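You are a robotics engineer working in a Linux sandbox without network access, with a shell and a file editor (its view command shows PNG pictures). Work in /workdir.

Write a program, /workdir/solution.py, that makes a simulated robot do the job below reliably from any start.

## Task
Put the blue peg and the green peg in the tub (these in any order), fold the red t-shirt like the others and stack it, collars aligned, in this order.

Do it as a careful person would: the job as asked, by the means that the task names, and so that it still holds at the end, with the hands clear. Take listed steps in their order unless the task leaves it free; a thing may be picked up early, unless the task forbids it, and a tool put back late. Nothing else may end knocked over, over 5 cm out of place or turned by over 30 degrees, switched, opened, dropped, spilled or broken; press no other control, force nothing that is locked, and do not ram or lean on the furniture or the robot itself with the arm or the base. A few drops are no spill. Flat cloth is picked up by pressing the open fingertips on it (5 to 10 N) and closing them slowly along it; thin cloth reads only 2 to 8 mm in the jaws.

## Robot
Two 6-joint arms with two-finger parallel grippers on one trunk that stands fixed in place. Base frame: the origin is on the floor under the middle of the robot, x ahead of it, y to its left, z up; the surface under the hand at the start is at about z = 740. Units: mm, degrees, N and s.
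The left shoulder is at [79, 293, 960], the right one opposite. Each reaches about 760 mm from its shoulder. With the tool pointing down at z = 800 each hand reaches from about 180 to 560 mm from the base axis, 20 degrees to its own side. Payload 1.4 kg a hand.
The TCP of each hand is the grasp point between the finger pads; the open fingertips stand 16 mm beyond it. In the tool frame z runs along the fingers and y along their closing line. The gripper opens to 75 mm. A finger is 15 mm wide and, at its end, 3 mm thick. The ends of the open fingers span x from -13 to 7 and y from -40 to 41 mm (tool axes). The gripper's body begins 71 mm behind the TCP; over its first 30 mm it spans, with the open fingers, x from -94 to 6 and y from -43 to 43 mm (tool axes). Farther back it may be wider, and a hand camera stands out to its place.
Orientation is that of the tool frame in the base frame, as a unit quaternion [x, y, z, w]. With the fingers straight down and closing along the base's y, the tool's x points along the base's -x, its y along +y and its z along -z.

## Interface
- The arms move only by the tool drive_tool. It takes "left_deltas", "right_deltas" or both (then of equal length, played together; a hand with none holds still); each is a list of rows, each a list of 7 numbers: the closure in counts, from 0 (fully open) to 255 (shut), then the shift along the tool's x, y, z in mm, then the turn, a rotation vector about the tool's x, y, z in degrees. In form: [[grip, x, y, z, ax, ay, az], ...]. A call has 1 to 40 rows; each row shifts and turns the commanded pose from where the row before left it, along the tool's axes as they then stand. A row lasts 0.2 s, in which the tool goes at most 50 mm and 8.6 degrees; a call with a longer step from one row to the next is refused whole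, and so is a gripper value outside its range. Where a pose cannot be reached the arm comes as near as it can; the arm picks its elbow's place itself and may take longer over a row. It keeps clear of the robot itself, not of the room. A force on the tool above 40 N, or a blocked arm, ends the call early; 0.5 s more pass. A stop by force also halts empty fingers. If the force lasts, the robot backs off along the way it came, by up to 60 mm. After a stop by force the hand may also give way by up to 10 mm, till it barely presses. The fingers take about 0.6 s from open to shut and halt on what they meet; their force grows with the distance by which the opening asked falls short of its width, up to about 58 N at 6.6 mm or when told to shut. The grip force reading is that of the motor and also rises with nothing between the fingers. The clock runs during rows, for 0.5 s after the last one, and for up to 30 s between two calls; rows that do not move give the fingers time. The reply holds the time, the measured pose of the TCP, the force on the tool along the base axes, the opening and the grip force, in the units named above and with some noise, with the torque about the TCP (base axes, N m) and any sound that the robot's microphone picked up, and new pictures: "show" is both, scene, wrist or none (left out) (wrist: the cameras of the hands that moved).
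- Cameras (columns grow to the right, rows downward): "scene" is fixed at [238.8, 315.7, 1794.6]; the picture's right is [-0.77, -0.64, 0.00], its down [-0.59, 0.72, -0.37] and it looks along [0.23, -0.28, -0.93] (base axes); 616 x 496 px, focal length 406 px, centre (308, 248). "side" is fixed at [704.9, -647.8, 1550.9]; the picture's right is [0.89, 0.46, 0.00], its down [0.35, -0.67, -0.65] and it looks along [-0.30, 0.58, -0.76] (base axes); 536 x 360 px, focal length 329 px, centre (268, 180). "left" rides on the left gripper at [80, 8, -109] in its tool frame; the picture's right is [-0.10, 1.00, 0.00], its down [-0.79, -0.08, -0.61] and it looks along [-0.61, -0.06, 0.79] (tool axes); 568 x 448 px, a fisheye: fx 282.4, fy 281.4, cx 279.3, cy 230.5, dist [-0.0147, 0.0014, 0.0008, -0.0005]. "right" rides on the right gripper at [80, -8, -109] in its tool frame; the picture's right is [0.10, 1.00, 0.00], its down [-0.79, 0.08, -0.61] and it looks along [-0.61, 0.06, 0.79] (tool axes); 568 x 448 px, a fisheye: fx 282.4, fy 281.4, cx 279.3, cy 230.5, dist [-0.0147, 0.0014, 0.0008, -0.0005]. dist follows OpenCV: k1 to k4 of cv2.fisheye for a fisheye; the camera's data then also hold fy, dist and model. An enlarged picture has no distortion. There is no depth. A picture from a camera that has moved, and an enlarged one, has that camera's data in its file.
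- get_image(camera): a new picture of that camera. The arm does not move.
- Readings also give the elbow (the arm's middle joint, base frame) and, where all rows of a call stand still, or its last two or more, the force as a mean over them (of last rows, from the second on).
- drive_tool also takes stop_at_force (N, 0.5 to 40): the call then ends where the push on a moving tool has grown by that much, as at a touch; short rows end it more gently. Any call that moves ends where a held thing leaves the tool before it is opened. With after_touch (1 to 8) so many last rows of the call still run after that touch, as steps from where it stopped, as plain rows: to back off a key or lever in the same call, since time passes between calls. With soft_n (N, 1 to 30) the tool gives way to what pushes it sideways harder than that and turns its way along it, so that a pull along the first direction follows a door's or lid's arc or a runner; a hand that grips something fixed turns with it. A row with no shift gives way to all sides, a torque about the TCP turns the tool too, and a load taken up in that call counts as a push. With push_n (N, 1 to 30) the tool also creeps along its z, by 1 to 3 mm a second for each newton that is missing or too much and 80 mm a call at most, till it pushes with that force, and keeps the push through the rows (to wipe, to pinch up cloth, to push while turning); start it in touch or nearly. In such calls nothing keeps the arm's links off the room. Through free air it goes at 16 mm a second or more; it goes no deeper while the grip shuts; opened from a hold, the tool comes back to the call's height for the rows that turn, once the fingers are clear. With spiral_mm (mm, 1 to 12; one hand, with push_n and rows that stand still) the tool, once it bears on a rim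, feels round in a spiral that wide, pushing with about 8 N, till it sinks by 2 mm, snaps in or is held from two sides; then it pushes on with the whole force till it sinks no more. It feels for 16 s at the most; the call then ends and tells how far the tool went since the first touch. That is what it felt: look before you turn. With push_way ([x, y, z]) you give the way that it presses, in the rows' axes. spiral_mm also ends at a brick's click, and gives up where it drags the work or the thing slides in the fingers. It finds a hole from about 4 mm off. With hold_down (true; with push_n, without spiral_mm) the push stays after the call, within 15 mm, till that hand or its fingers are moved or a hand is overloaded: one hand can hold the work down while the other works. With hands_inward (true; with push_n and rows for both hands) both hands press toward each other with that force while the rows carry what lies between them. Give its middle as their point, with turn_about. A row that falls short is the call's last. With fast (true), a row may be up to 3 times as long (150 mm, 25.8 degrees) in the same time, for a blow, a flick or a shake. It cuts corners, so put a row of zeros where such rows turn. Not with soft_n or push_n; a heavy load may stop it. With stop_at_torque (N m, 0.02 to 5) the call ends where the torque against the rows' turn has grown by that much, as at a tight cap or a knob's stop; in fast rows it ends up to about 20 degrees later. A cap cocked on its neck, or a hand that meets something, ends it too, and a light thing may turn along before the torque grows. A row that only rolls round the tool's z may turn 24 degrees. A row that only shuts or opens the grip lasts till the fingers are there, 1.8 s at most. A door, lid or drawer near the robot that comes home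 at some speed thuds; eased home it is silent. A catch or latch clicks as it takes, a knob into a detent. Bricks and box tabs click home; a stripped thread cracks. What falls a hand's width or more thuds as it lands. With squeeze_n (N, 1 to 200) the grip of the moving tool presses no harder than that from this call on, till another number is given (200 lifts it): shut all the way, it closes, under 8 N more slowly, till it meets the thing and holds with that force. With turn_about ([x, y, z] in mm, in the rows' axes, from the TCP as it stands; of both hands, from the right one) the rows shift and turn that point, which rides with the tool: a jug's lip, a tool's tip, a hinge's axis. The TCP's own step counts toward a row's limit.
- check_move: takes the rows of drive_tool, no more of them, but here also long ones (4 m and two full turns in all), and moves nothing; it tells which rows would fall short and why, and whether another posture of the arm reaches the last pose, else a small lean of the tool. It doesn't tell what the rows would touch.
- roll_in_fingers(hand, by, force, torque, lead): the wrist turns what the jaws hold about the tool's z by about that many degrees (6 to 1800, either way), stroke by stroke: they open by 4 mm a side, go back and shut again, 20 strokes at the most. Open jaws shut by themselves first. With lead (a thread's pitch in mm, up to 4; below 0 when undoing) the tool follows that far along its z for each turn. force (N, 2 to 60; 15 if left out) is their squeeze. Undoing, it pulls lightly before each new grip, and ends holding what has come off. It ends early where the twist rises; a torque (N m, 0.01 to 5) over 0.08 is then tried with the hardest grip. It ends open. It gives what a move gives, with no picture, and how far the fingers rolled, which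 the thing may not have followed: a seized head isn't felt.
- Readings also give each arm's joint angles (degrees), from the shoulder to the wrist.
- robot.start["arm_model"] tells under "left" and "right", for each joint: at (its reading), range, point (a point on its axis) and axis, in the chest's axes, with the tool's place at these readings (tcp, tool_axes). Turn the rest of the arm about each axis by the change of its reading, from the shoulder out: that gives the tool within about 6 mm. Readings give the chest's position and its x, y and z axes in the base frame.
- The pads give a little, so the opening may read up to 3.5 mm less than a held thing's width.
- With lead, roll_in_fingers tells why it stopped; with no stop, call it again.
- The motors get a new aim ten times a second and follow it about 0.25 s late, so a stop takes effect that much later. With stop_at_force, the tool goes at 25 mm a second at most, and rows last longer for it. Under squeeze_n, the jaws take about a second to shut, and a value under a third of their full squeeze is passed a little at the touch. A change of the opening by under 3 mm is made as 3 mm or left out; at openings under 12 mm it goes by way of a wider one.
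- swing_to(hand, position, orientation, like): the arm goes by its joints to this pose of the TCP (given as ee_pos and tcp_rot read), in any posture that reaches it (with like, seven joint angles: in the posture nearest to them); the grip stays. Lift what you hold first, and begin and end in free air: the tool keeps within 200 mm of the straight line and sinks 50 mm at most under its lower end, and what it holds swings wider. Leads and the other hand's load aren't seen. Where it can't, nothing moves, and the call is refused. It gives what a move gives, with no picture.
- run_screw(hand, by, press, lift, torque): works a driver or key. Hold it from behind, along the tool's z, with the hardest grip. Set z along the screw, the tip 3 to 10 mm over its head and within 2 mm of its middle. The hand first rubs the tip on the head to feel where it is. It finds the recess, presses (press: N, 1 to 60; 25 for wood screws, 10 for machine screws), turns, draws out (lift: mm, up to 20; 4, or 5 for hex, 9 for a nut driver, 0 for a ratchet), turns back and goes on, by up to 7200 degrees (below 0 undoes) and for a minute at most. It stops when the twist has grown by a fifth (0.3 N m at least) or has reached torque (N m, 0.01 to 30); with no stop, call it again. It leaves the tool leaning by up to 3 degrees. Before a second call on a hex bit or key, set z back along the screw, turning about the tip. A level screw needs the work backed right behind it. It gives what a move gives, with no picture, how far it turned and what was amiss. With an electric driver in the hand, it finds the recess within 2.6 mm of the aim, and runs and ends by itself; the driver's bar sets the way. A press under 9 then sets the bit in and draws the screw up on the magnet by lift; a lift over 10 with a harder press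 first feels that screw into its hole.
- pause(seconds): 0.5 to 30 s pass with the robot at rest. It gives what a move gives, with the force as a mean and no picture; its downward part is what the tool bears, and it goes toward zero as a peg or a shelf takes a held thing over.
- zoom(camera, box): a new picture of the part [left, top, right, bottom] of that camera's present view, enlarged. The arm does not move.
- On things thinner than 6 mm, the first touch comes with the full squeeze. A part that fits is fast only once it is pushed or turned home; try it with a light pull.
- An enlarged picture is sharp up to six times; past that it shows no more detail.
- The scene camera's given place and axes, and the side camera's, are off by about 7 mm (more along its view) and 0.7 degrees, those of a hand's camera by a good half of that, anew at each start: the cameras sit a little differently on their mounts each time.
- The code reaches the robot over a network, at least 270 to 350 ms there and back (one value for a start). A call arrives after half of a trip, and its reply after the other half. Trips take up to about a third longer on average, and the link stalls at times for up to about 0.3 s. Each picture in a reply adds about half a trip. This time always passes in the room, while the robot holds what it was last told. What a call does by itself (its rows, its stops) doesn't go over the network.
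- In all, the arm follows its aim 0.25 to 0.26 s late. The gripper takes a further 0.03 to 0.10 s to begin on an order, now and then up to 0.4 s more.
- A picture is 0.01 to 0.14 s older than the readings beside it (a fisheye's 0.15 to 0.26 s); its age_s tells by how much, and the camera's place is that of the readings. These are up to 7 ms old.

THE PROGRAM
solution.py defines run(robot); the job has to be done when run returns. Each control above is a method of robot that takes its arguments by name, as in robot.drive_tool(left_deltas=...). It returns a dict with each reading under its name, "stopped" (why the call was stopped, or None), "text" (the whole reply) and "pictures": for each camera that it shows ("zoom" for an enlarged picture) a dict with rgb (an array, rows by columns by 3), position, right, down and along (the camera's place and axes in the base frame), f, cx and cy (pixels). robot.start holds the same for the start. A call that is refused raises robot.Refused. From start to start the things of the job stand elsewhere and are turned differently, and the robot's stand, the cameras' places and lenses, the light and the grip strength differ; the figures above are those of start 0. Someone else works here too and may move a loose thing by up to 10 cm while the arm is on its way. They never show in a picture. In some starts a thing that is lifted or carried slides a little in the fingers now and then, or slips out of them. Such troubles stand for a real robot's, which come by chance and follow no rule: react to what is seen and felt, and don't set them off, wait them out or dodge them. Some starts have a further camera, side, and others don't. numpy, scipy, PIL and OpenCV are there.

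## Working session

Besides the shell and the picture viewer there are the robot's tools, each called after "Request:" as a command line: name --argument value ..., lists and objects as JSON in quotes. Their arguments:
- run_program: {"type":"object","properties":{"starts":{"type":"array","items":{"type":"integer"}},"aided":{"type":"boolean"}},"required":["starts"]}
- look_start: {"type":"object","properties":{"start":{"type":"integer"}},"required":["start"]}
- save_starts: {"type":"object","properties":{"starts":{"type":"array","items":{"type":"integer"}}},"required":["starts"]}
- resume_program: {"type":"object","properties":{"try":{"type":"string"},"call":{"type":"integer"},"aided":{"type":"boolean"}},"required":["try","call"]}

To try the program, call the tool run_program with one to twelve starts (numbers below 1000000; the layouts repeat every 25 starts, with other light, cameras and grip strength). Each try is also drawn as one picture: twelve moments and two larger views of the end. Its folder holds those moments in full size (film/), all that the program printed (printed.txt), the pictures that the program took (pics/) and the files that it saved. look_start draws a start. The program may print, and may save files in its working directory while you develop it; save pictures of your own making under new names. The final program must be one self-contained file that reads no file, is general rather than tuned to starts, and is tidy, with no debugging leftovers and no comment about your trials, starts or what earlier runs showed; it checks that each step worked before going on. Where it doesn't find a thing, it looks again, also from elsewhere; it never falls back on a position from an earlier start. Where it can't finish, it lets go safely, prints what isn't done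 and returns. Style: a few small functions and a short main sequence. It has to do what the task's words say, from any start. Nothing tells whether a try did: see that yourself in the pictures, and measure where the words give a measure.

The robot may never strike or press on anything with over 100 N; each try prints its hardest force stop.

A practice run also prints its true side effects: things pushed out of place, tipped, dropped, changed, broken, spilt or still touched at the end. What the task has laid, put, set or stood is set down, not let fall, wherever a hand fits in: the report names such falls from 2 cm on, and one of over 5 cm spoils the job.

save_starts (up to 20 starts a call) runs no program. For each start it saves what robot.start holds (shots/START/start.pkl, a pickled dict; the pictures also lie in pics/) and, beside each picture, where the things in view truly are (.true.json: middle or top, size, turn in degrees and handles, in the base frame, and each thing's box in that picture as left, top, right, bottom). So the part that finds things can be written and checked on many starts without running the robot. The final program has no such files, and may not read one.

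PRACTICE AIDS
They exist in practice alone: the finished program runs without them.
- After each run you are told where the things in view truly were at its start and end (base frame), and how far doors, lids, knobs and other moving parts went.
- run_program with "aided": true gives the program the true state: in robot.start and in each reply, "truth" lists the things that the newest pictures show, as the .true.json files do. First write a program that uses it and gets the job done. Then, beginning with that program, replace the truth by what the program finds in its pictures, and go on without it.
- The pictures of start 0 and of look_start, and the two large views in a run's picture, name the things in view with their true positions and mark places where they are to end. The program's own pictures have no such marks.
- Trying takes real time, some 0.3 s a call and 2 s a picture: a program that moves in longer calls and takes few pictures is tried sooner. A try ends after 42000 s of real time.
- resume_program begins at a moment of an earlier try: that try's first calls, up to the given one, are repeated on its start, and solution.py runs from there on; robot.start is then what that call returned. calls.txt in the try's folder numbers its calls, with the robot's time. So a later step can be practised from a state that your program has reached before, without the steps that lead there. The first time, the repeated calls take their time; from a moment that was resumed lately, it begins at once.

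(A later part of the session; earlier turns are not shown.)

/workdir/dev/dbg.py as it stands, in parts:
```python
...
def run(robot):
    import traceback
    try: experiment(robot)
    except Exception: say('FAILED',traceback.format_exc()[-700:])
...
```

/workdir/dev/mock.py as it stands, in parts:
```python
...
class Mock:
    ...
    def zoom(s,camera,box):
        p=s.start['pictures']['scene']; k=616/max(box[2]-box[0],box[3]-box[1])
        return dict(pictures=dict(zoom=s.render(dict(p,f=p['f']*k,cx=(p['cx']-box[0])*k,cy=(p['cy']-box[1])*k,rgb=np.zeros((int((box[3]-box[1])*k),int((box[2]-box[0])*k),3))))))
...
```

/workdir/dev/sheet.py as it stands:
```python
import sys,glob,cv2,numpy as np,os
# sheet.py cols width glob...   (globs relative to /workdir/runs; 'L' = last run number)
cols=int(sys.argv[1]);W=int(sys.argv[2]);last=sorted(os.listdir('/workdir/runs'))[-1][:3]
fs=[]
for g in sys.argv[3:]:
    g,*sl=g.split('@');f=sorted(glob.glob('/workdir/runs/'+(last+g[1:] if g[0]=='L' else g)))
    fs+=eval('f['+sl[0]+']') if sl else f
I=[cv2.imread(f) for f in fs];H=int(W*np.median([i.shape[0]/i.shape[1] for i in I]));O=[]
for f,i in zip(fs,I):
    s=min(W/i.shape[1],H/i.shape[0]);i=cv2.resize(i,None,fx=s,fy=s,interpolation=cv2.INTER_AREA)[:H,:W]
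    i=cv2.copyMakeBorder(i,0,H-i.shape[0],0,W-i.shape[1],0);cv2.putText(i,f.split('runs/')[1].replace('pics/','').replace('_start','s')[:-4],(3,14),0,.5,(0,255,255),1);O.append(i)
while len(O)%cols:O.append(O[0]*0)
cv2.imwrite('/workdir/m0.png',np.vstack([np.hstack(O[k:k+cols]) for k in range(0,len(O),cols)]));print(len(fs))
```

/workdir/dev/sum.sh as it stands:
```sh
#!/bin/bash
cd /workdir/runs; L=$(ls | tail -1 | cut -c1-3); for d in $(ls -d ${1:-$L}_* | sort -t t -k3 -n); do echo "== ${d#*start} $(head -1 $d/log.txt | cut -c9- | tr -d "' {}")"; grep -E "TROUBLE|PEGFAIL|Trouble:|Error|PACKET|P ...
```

```bash
cd /workdir/dev; ./sum.sh 024 'TRUTH (packet|final)|TOP|hem seen' | grep -v "PLAN first" | cut -c1-150; python3 sheet.py 6 320 '024_*/packet.png' '024_*/final.png'
```

```text
== 150 bias:25
 TROUBLE the right hand cannot reach [ 619. -388.  762.]
 TOP sleeve 1
 hem seen [206.4  17.7] -7 (-88, 65)
 TRUTH packet top 45.0 mid (0 0 15) neck (121 2 2) hem (75 28 10) (56 13 8) slv (55 2 14) (-19 17 9) 
 PACKET [411.7  12.2] 3.3 [229.2 193.3] fill 0.9 sides 90 -95
 PLAN 75 0 0 0
 PLAN over [105.  -0.] [15, 52, 44]
 TRUTH final top 45.0 mid (-20 -2 15) neck (95 -6 1) hem (57 13 11) (39 1 13) slv (37 -12 13) (-37 11 8) 
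 RESULT [ 7.1 -2.6] [2.2 7.7] -2.0
 TRUTH final top 36.0 mid (-19 -3 12) neck (96 -5 1) hem (57 12 10) (42 2 9) slv (37 -16 14) (-36 12 8) 
 [229.   15.7] -1.3 [79 86 88 85 86 86 88 87] [93 90 83 81 80 73 64 61]
== 151 sag:1
 TROUBLE the peg is not in the jaws
 TOP sleeve -1
 hem seen [206.9   8.4] -9 (-65, 57)
 TRUTH packet top 42.0 mid (0 0 17) neck (112 -15 3) hem (77 17 16) (52 6 17) slv (52 -39 16) (21 6 16) 
 PACKET [390.5 -25.3] 1.7 [223.4 193.9] fill 0.85 sides 94 -89
 PLAN 75 0 8 -20
 PLAN over [100.  70.] [24, 42, 29]
 TRUTH final top 42.0 mid (-11 2 16) neck (103 -9 1) hem (71 44 6) (41 13 13) slv (41 -33 12) (12 16 5) 
 RESULT [-13.9  -3.4] [5.  9.7] 4.6
 TRUTH final top 36.0 mid (-9 2 13) neck (105 -10 1) hem (71 44 6) (41 13 12) slv (42 -34 10) (12 17 5) 
 [222.7 -44.9] 1.1 [77 89 87 88 88 84 83 82] [86 84 82 76 75 75 71 65]
== 152 narrow:18,sag:1
 TROUBLE it found no way there; nothing moved
 TOP sleeve 1
 hem seen [212.4 -20.6] 0 (-90, 17)
 TRUTH packet top 40.0 mid (0 0 13) neck (114 17 2) hem (57 19 8) (82 -24 9) slv (-15 30 23) (52 55 9) 
 PACKET [414.7 -15.6] 6.1 [231.7 196. ] fill 0.89 sides 97 -96
 PLAN 75 0 0 -10
 PLAN over [105.  10.] [8, 39, 38]
 TRUTH final top 38.0 mid (-9 -3 13) neck (106 -5 1) hem (56 33 7) (69 -49 6) slv (-2 31 21) (49 60 9) 
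 RESULT [ -6.2 -15.5] [-4.5 -2.4] 1.1
 TRUTH final top 33.0 mid (-9 -4 11) neck (107 -6 1) hem (57 33 7) (69 -49 7) slv (0 30 19) (49 60 9) 
 [228.9 -50.5] 11.6 [98 92 86 84 84 81 79 75] [ 72  86  90  94  97 100  99  99]
== 153 bias:25
 TOP sleeve -1
 hem seen [202.3  -4.4] -7 (-72, 92)
 TRUTH packet top 40.0 mid (0 0 14) neck (109 5 2) hem (55 -5 11) (75 -22 10) slv (68 -51 9) (54 0 13) 
 PACKET [417.7   0.4] 4.4 [237.5 188.7] fill 0.89 sides 90 -93
 PLAN 75 0 0 -10
 PLAN over [105.   0.] [2, 39, 38]
 TRUTH final top 40.0 mid (-12 1 14) neck (104 1 1) hem (48 4 7) (47 -44 8) slv (44 -69 11) (52 8 8) 
 RESULT [-1.6  3. ] [ 7.7 15.4] -0.6
 TRUTH final top 33.0 mid (-11 0 12) neck (104 0 1) hem (48 4 6) (47 -44 9) slv (45 -69 10) (51 7 8) 
 [232.2 -29.2] 3.9 [85 88 87 89 85 82 75 72] [93 91 87 89 90 90 89 88]
== 154 bias:25,sag:1
 TOP sleeve 1
 hem seen [189.4   9.4] 5 (-87, 60)
 TRUTH packet top 62.0 mid (0 0 16) neck (31 6 36) hem (65 12 14) (53 20 7) slv (42 39 20) (42 88 10) 
 PACKET [382.3  78.3] 5.3 [203.9 186. ] fill 0.88 sides 86 -92
 PLAN 75 0 0 -25
 PLAN over [105.   0.] [15, 49, 29]
 TRUTH final top 38.0 mid (13 1 14) neck (119 10 -12) hem (75 6 14) (66 7 8) slv (59 29 28) (53 73 13) 
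 RESULT [ 7.5 -7. ] [-3.3 -2.7] -4.2
 TRUTH final top 33.0 mid (15 0 12) neck (117 6 -17) hem (75 6 14) (66 7 7) slv (62 27 24) (55 74 14) 
 [202.9  76.2] 4.2 [87 87 82 80 80 80 80 79] [92 93 93 91 87 79 67 65]
== 155 narrow:18
 TOP sleeve 1
 hem seen [201.   16.6] -3 (-84, 73)
 TRUTH packet top 60.0 mid (0 0 16) neck (35 0 40) hem (80 35 13) (46 8 14) slv (12 26 23) (41 -1 8) 
 PACKET [373.4  96.6] 2.0 [191.4 188.2] fill 0.91 sides 90 -92
 PLAN 75 0 0 -10
 PLAN over [105.   0.] [36, 52, 41]
 TRUTH final top 40.0 mid (8 -2 16) neck (119 -1 -11) hem (82 26 12) (59 0 8) slv (29 22 26) (49 -7 9) 
 RESULT [25.4  4.2] [ 7.9 10.3] 0.5
 TRUTH final top 37.0 mid (10 -3 13) neck (122 0 -16) hem (84 27 10) (60 0 7) slv (32 22 21) (50 -7 9) 
<run_path>.Trouble: the red t-shirt does not lie square on the pile
 [206.6  82. ] 2.5 [89 90 87 88 89 93 97 98] [82 90 91 90 85 74 61 54]
== 156 
 TOP sleeve 1
 hem seen [194.5   1.5] -2 (-94, 73)
 TRUTH packet top 62.0 mid (0 0 16) neck (31 -6 32) hem (65 5 10) (65 -11 9) slv (20 26 24) (77 49 12) 
 PACKET [387.2  18.7] -7.3 [192.9 203.2] fill 0.88 sides 100 -96
 PLAN 75 0 0 35
 PLAN over [ 85. 110.] [52, 52, 41]
 TRUTH final top 40.0 mid (1 10 16) neck (95 18 2) hem (60 43 5) (51 17 9) slv (26 34 33) (64 76 6) 
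 RESULT [18.9  2.5] [ 7.4 27.3] 9.4
 TRUTH final top 39.0 mid (2 10 13) neck (96 19 2) hem (62 42 4) (52 16 10) slv (26 34 29) (66 76 6) 
<run_path>.Trouble: the red t-shirt does not lie square on the pile
 [222.2  21.8] 0.3 [93 92 83 81 80 85 88 87] [91 92 91 93 91 87 79 75]
== 157 bias:25,spread:12
 TOP sleeve 1
 hem seen [208.   -7.1] -9 (-85, 84)
 TRUTH packet top 42.0 mid (0 0 14) neck (121 9 2) hem (55 17 8) (60 -7 9) slv (22 36 27) (41 65 9) 
 PACKET [416.7  50.7] 1.5 [240.6 193.7] fill 0.87 sides 94 -96
 PLAN 75 0 0 0
 PLAN over [105.   0.] [15, 52, 41]
 TRUTH final top 45.0 mid (-14 -5 13) neck (108 -7 1) hem (40 33 8) (55 -41 8) slv (45 4 7) (22 71 11) 
 RESULT [-1.4 -9.9] [4.6 8.8] 1.2
 TRUTH final top 32.0 mid (-13 -6 11) neck (108 -8 1) hem (40 32 8) (56 -41 8) slv (46 4 6) (23 72 10) 
 [221.8  37. ] 4.1 [94 88 84 82 82 83 83 81] [83 89 90 96 97 95 89 86]
== 158 sag:1,spread:12
 TROUBLE it found no way there; nothing moved
 TOP sleeve 1
 hem seen [200.9  10.4] -1 (-94, 66)
 TRUTH packet top 63.0 mid (0 0 17) neck (35 -14 37) hem (67 7 10) (69 -21 14) slv (20 -19 18) (37 6 8) 
 PACKET [396.9  -2.7] -2.4 [191.5 204.1] fill 0.89 sides 99 -96
 PLAN 75 0 8 -20
 PLAN over [100.  30.] [2, 27, 35]
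 TRUTH final top 40.0 mid (12 -2 14) neck (120 -9 -14) hem (86 47 11) (86 -29 15) slv (26 -38 20) (50 28 5) 
 RESULT [31.3  0.7] [12.4 19.1] -2.2
 TRUTH final top 31.0 mid (14 -4 12) neck (121 -12 -17) hem (86 47 10) (87 -30 15) slv (27 -39 19) (50 28 5) 
<run_path>.Trouble: the red t-shirt does not lie square on the pile
 [227.6 -16.4] 3.3 [92 92 87 88 90 91 93 91] [89 89 85 84 81 78 69 65]
== 159 narrow:18,spread:12
 TROUBLE the peg is not in the jaws
 TOP sleeve 1
 hem seen [201.7   2.9] -4 (-87, 64)
 TRUTH packet top 40.0 mid (0 0 15) neck (105 15 4) hem (80 0 15) (81 -1 9) slv (66 -22 14) (25 78 4) 
 PACKET [387.7   2.2] 3.4 [220.5 197.4] fill 0.88 sides 92 -90
 PLAN 75 0 0 5
 PLAN over [105.  60.] [15, 46, 38]
 TRUTH final top 40.0 mid (-14 1 16) neck (87 4 10) hem (72 15 15) (64 -3 11) slv (48 -22 14) (9 81 11) 
 RESULT [-5.7  0.1] [-12.5  12.4] 3.2
 TRUTH final top 31.0 mid (-13 0 13) neck (90 5 9) hem (73 16 13) (65 -3 11) slv (50 -24 9) (10 82 9) 
 [217.4   8.4] -1.5 [95 91 84 82 80 81 81 80] [86 86 82 79 79 75 71 68]
== 160 bias:25,sag:1
 TOP sleeve 1
 hem seen [203.9   7.3] 0 (-70, 81)
 TRUTH packet top 47.0 mid (0 0 16) neck (111 11 2) hem (68 17 9) (59 8 8) slv (53 -56 9) (54 35 15) 
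 PACKET [420.2  20.4] 2.1 [236.  178.5] fill 0.86 sides 85 -81
 PLAN 75 0 0 0
 PLAN over [105.  35.] [0, 33, 44]
 TRUTH final top 44.0 mid (-15 -3 15) neck (102 -12 7) hem (57 25 10) (49 0 10) slv (31 -63 17) (46 33 17) 
 RESULT [ 1.3 -3.8] [-0.6 -5.4] -2.7
 TRUTH final top 33.0 mid (-12 -4 13) neck (102 -13 4) hem (60 23 11) (50 0 4) slv (33 -63 9) (49 31 16) 
 [229.1 -13.2] 5.6 [92 85 80 81 83 84 83 82] [87 89 87 85 81 76 67 65]
== 162 spread:12
 TOP sleeve -1
 hem seen [206.5   9.2] -5 (-80, 114)
 TRUTH packet top 32.0 mid (0 0 12) neck (119 -1 2) hem (80 37 11) (63 -28 8) slv (75 -46 10) (30 38 9) 
 PACKET [400.9 -52.1] 2.2 [240.  206.2] fill 0.88 sides 100 -101
 PLAN 75 5 72 -40
 PLAN over [58.  5.] [15, 39, 35]
 TRUTH final top 30.0 mid (-1 23 9) neck (117 30 -7) hem (81 73 7) (59 -22 8) slv (72 -36 8) (33 68 9) 
 RESULT [ 9.7 -5.6] [16.1 20.6] 7.6
 TRUTH final top 26.0 mid (-1 23 8) neck (117 30 -6) hem (81 73 7) (59 -22 8) slv (72 -36 8) (33 68 9) 
 [209.4 -74.8] -0.9 [ 90  92  92  94  94  95 101 102] [92 90 85 87 88 88 86 85]
24
```

View /workdir/m0.png

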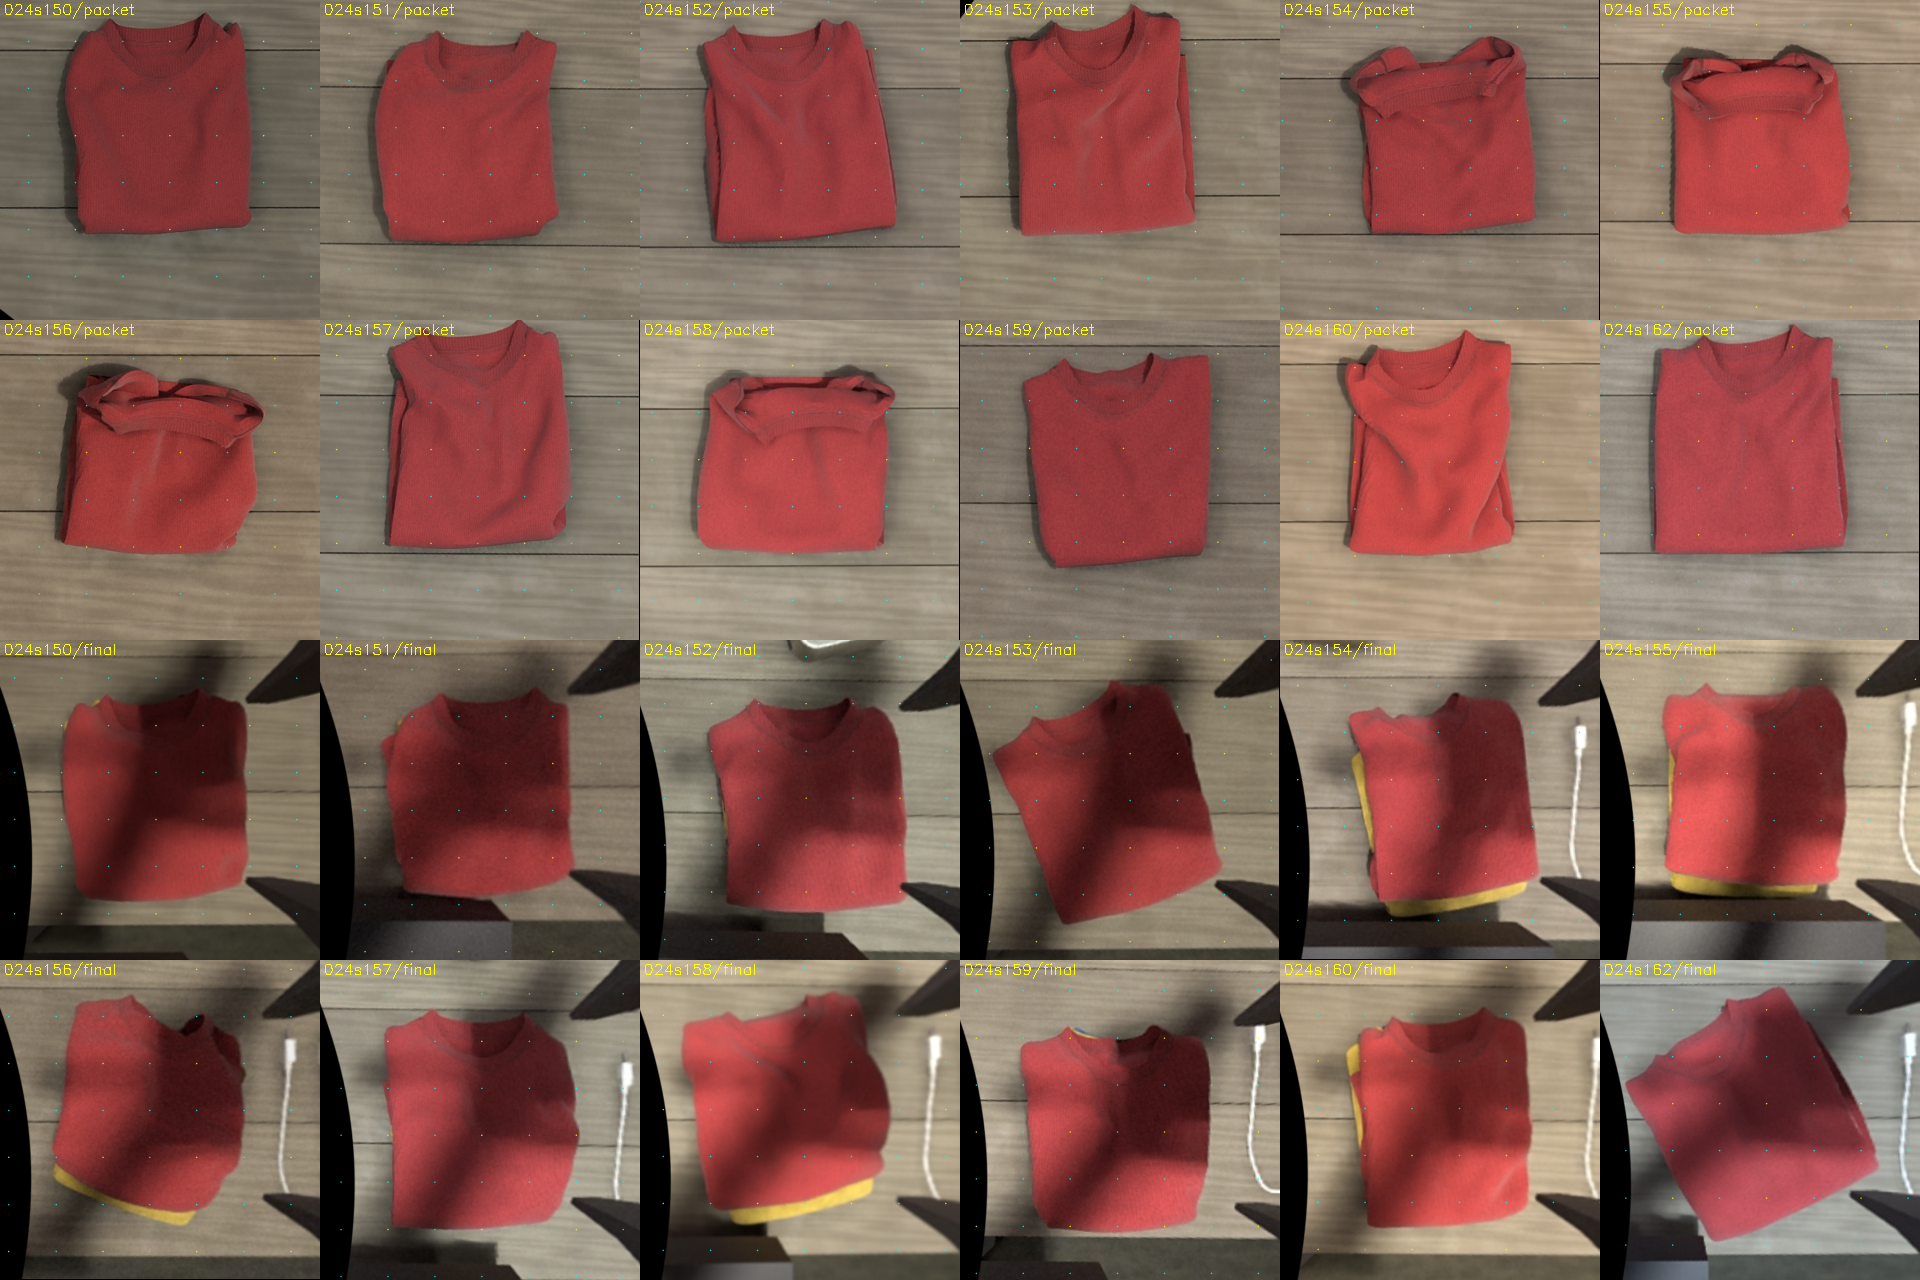

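```bash
cd /workdir/runs; for n in 150 151 152 153 154 155 156 157 158 159 160 162; do echo $n $(grep -E "\] (shoulders|depth|MISSED)" 024_start$n/log.txt | cut -c9-50 | tr '\n' ' ') $(grep "fold_collar" 024_start$n/log.txt | head -2 | awk '{print $NF}' | tr '\n' ' '); done; grep -B6 -A8 TROUBLE 024_start150/log.txt | cut -c9-170; for n in 152 158; do grep -B3 -A2 TROUBLE 024_start$n/log.txt | cut -c9-170; done; sed -n '/PLAN over/,/TRUTH final/p' 024_start162/log.txt | tail -14 | cut -c9-160
```

```text
150 shoulders [ 14.9 67.9 21.1 -78.3] depth 39 1.9 3.0
151 shoulders [ 18.2 70.8 16.9 -73. ] depth 39 1.9 5.0
152 shoulders [ 23.5 83.1 11.7 -63.9] depth 39 2.4 2.9
153 shoulders [ 18.8 72.1 21.4 -78.1] depth 39 3.5 2.7
154 shoulders [ 21. 72.7 20.4 -78.5] depth 52 6.5 5.5
155 shoulders [ 20. 75. 15. -70.] depth 46.25741199723939 3.3 3.0
156 shoulders [ 33.7 84.8 23.2 -77.3] depth 39 5.7 5.7
157 shoulders [ 24.7 79.2 16.6 -70.6] depth 39 5.9 3.4
158 shoulders [ 26.9 79.3 21.3 -75.5] depth 39 3.4 5.2
159 shoulders [ 25.5 80.1 22.5 -73.1] depth 39 1.6 3.2
160 shoulders [ 24.8 77.6 18.6 -74.7] depth 39 3.4 3.1
162 shoulders [ 19.5 75.7 24.7 -77.7] depth 39 2.7 2.9
  92.9 take_peg r goal [409.7   4.1 820. ] off [ 0.6 -2.  -4. ] rot [-0.1  0.4 -0. ] F [-0.8 -0.1 -3.2] w 17.8 
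 100.5 put_in_tub r goal [ 597.2 -383.5  840. ] off [-3.4  2.1 -4. ] rot [ 1.   0.2 -0.1] F [-5.4  1.  -0.9] w 17.8 
tub 0.3962049
TUB [ 598. -390.] -84 was [ 586. -388.] -84 tip [ 597.2 -383.5  751.8] [ 0.1 -0.  -1. ]
 103.2 set_down r goal [ 609.2 -385.5  765.8] off [-11.6   2.2 -19.1] rot [2.5 0.4 0.2] F [10.1 -1.1 -0.4] w 17.8 
 103.2 set_down r goal [ 609.2 -385.5  765.8] off [-11.6   2.2 -19.1] rot [2.5 0.4 0.2] F [10.1 -1.1 -0.4] w 17.8 
TROUBLE the right hand cannot reach [ 619. -388.  762.]
 106.2 let_go_safely r goal [ 609.2 -385.5  750. ] off [-0.8 -0.7 -2.6] rot [-0.2 -0.   0.1] F [-4.8  1.5  3.8] w 17.8 
 108.3 let_go_safely r goal [ 609.2 -385.5  750. ] off [ 0.4 -1.  -0.7] rot [-0.4 -0.1  0.4] F [-2.1 -0.3  1.4] w 34.2 
 109.6 let_go_safely r goal [ 609.2 -385.5  770. ] off [ 4.6 -1.   9.6] rot [-1.2 -0.2  0.2] F [ 3.2 -1.9 -1.8] w 34.2 
 110.8 let_go_safely r goal [ 609.2 -385.5  790. ] off [-0.3  0.1  2.3] rot [-0.4 -0.   0.1] F [-10.5   2.9  -0.4] w 34.2 
 111.9 let_go_safely r goal [ 609.2 -385.5  810. ] off [ 4.5 -1.   7.2] rot [-1.7 -0.2 -0.2] F [-7.9  1.5  0.3] w 34.2 
 111.9 let_go_safely r goal [ 609.2 -385.5  810. ] off [ 4.5 -1.   7.2] rot [-1.7 -0.2 -0.2] F [-7.9  1.5  0.3] w 34.2 
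 113.7 let_go_safely r goal [ 569.6 -379.3  885. ] off [-7.1  4.2  0.8] rot [ 1.6  0.2 -0.5] F [ 8.9 -2.8  2.7] w 34.2 
tub 0.7190566
 231.4 turn_over r goal [335.2 -15.6 758. ] off [-1.6  0.1  1.5] rot [-0.2  0.6 -0.2] F [ 0.5 -0.4  2.5] w 3.3 
 234.8 let_go r goal [337.3  12.3 817. ] off [-0.4 -2.1  0.4] rot [0.3 0.  0.6] F [ 4.3  3.6 -1.3] w 25.5 
 236.0 retreat r goal [337.3  12.3 885. ] off [8.2 3.3 6.4] rot [-2.  -1.1  0.3] F [ 0.5 -0.2 -1.4] w 25.5 
TROUBLE it found no way there; nothing moved
 238.1 let_go_safely r goal [337.3  12.3 885. ] off [-1.3 -3.2  2.2] rot [ 0.6  0.2 -0.2] F [-0.5 -0.5  0.7] w 34.5 
 239.2 let_go_safely r goal [337.3  12.3 885. ] off [-0.2 -1.2 -1.2] rot [ 0.4  0.1 -0.2] F [-1.5 -1.9  1.3] w 34.5 
 220.8 turn_over r goal [605.9 -59.5 756. ] off [ 0.3 -6.3  0.9] rot [0.6 0.5 0.4] F [ 1.  -0.1  1.4] w 3.1 
 229.2 let_go r goal [576.3 -28.6 819. ] off [3.2 0.6 2.1] rot [-0.4 -0.6  0.8] F [8.8 4.7 0. ] w 26.1 
 230.5 retreat r goal [576.3 -28.6 885. ] off [ 6.6  1.5 -9.3] rot [-0.3 -0.8  0.1] F [-2.7 -1.1 -1.3] w 26.1 
TROUBLE it found no way there; nothing moved
 232.8 let_go_safely r goal [576.3 -28.6 885. ] off [-0.4 -2.3 -4.3] rot [-0.   0.7 -0.1] F [-0.7 -0.3 -2.7] w 34.0 
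 233.9 let_go_safely r goal [576.3 -28.6 885. ] off [-0.3 -2.3 -3.3] rot [-0.   0.6 -0.1] F [ 2.1  0.9 -2. ] w 34.0 
 346.1 scoop_up r goal [ 360.  -115.9  746.2] off [0.  1.9 2.8] rot [-0.7  0.2 -1.4] F [-0.2 -1.1  1.6] w 7.1 
 353.0 stack r goal [ 333.9 -447.9  938.9] off [0.2 5.3 0. ] rot [-1.4 -0.   0.5] F [-5.3  4.2 -1.2] w 6.3 
 353.0 stack l goal [ 286.2 -344.8  944.7] off [-0.7  2.  -3.9] rot [ 0.  -0.1  1.1] F [-5.7  7.9 -0.1] w 6.7 
 356.9 stack r goal [ 282.6 -476.4  821.9] off [ 1.6 -2.6 -0.1] rot [ 0.5 -0.2 -0.2] F [-5.   4.8  0.7] w 6.3 
 356.9 stack l goal [ 234.9 -372.3  824.7] off [ 4.2 -1.9  2.7] rot [ 0.7 -0.1  1.1] F [-0.6  1.5  0.9] w 6.7 
 358.6 stack r goal [ 284.9 -481.6  808.2] off [-3.   2.5 -0.4] rot [-0.6  1.1  0.4] F [ 4.1 -4.2 -0.9] w 6.3 
 358.6 stack l goal [ 234.9 -372.3  811.7] off [ 1.3  3.  -5.7] rot [-0.9  0.1 -1.9] F [ 4.8 -8.  -4.1] w 6.7 
 359.8 stack l goal [ 234.9 -372.3  809.7] off [ 1.8  2.2 -8.7] rot [-1.1  0.1 -1.9] F [  6.1 -10.2  -4.5] w 6.7 
 363.1 lay_off l goal [ 234.3 -322.4  824.1] off [-3.   0.6 -6.5] rot [-0.5  0.2 -0.2] F [ 2.7 -8.2 -3.3] w 25.6 
 366.8 stack r goal [ 275.7 -563.6  805.1] off [0.5 4.4 0.5] rot [-1.  -0.   0.4] F [-2.4  6.8  0.7] w 6.3 
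 370.5 lay_off r goal [ 275.9 -608.3  805.8] off [ 2.9 -1.6  1.4] rot [ 0.5 -0.  -0.3] F [-4.4  6.4  0.4] w 26.0 
 371.9 retreat l goal [ 234.3 -322.4  885. ] off [-1.1 -1.4  3.2] rot [ 1.1 -0.2  1.4] F [ 2.2 -6.5 -2.5] w 25.6 
 371.9 retreat r goal [ 241.5 -559.1  885. ] off [0.8 2.  0.1] rot [ 0.2  0.1 -0.4] F [ 3.2 -3.3  0.8] w 26.0 
TRUTH final top 30.0 mid (-1 23 9) neck (117 30 -7) hem (81 73 7) (59 -22 8) slv (72 -36 8) (33 68 9) 
```

```bash
cd /workdir/dev; python3 - <<'E'
import glob,subprocess
fs=[]
for n in (150,151,153,154,155,156,157,158,159,160,162,152):
    fs.append(sorted(glob.glob(f'/workdir/runs/024_start{n}/pics/*zoom.png'))[-5].split('runs/')[1])
subprocess.run(['python3','sheet.py','4','440',*fs])
E
```

```text
12
```

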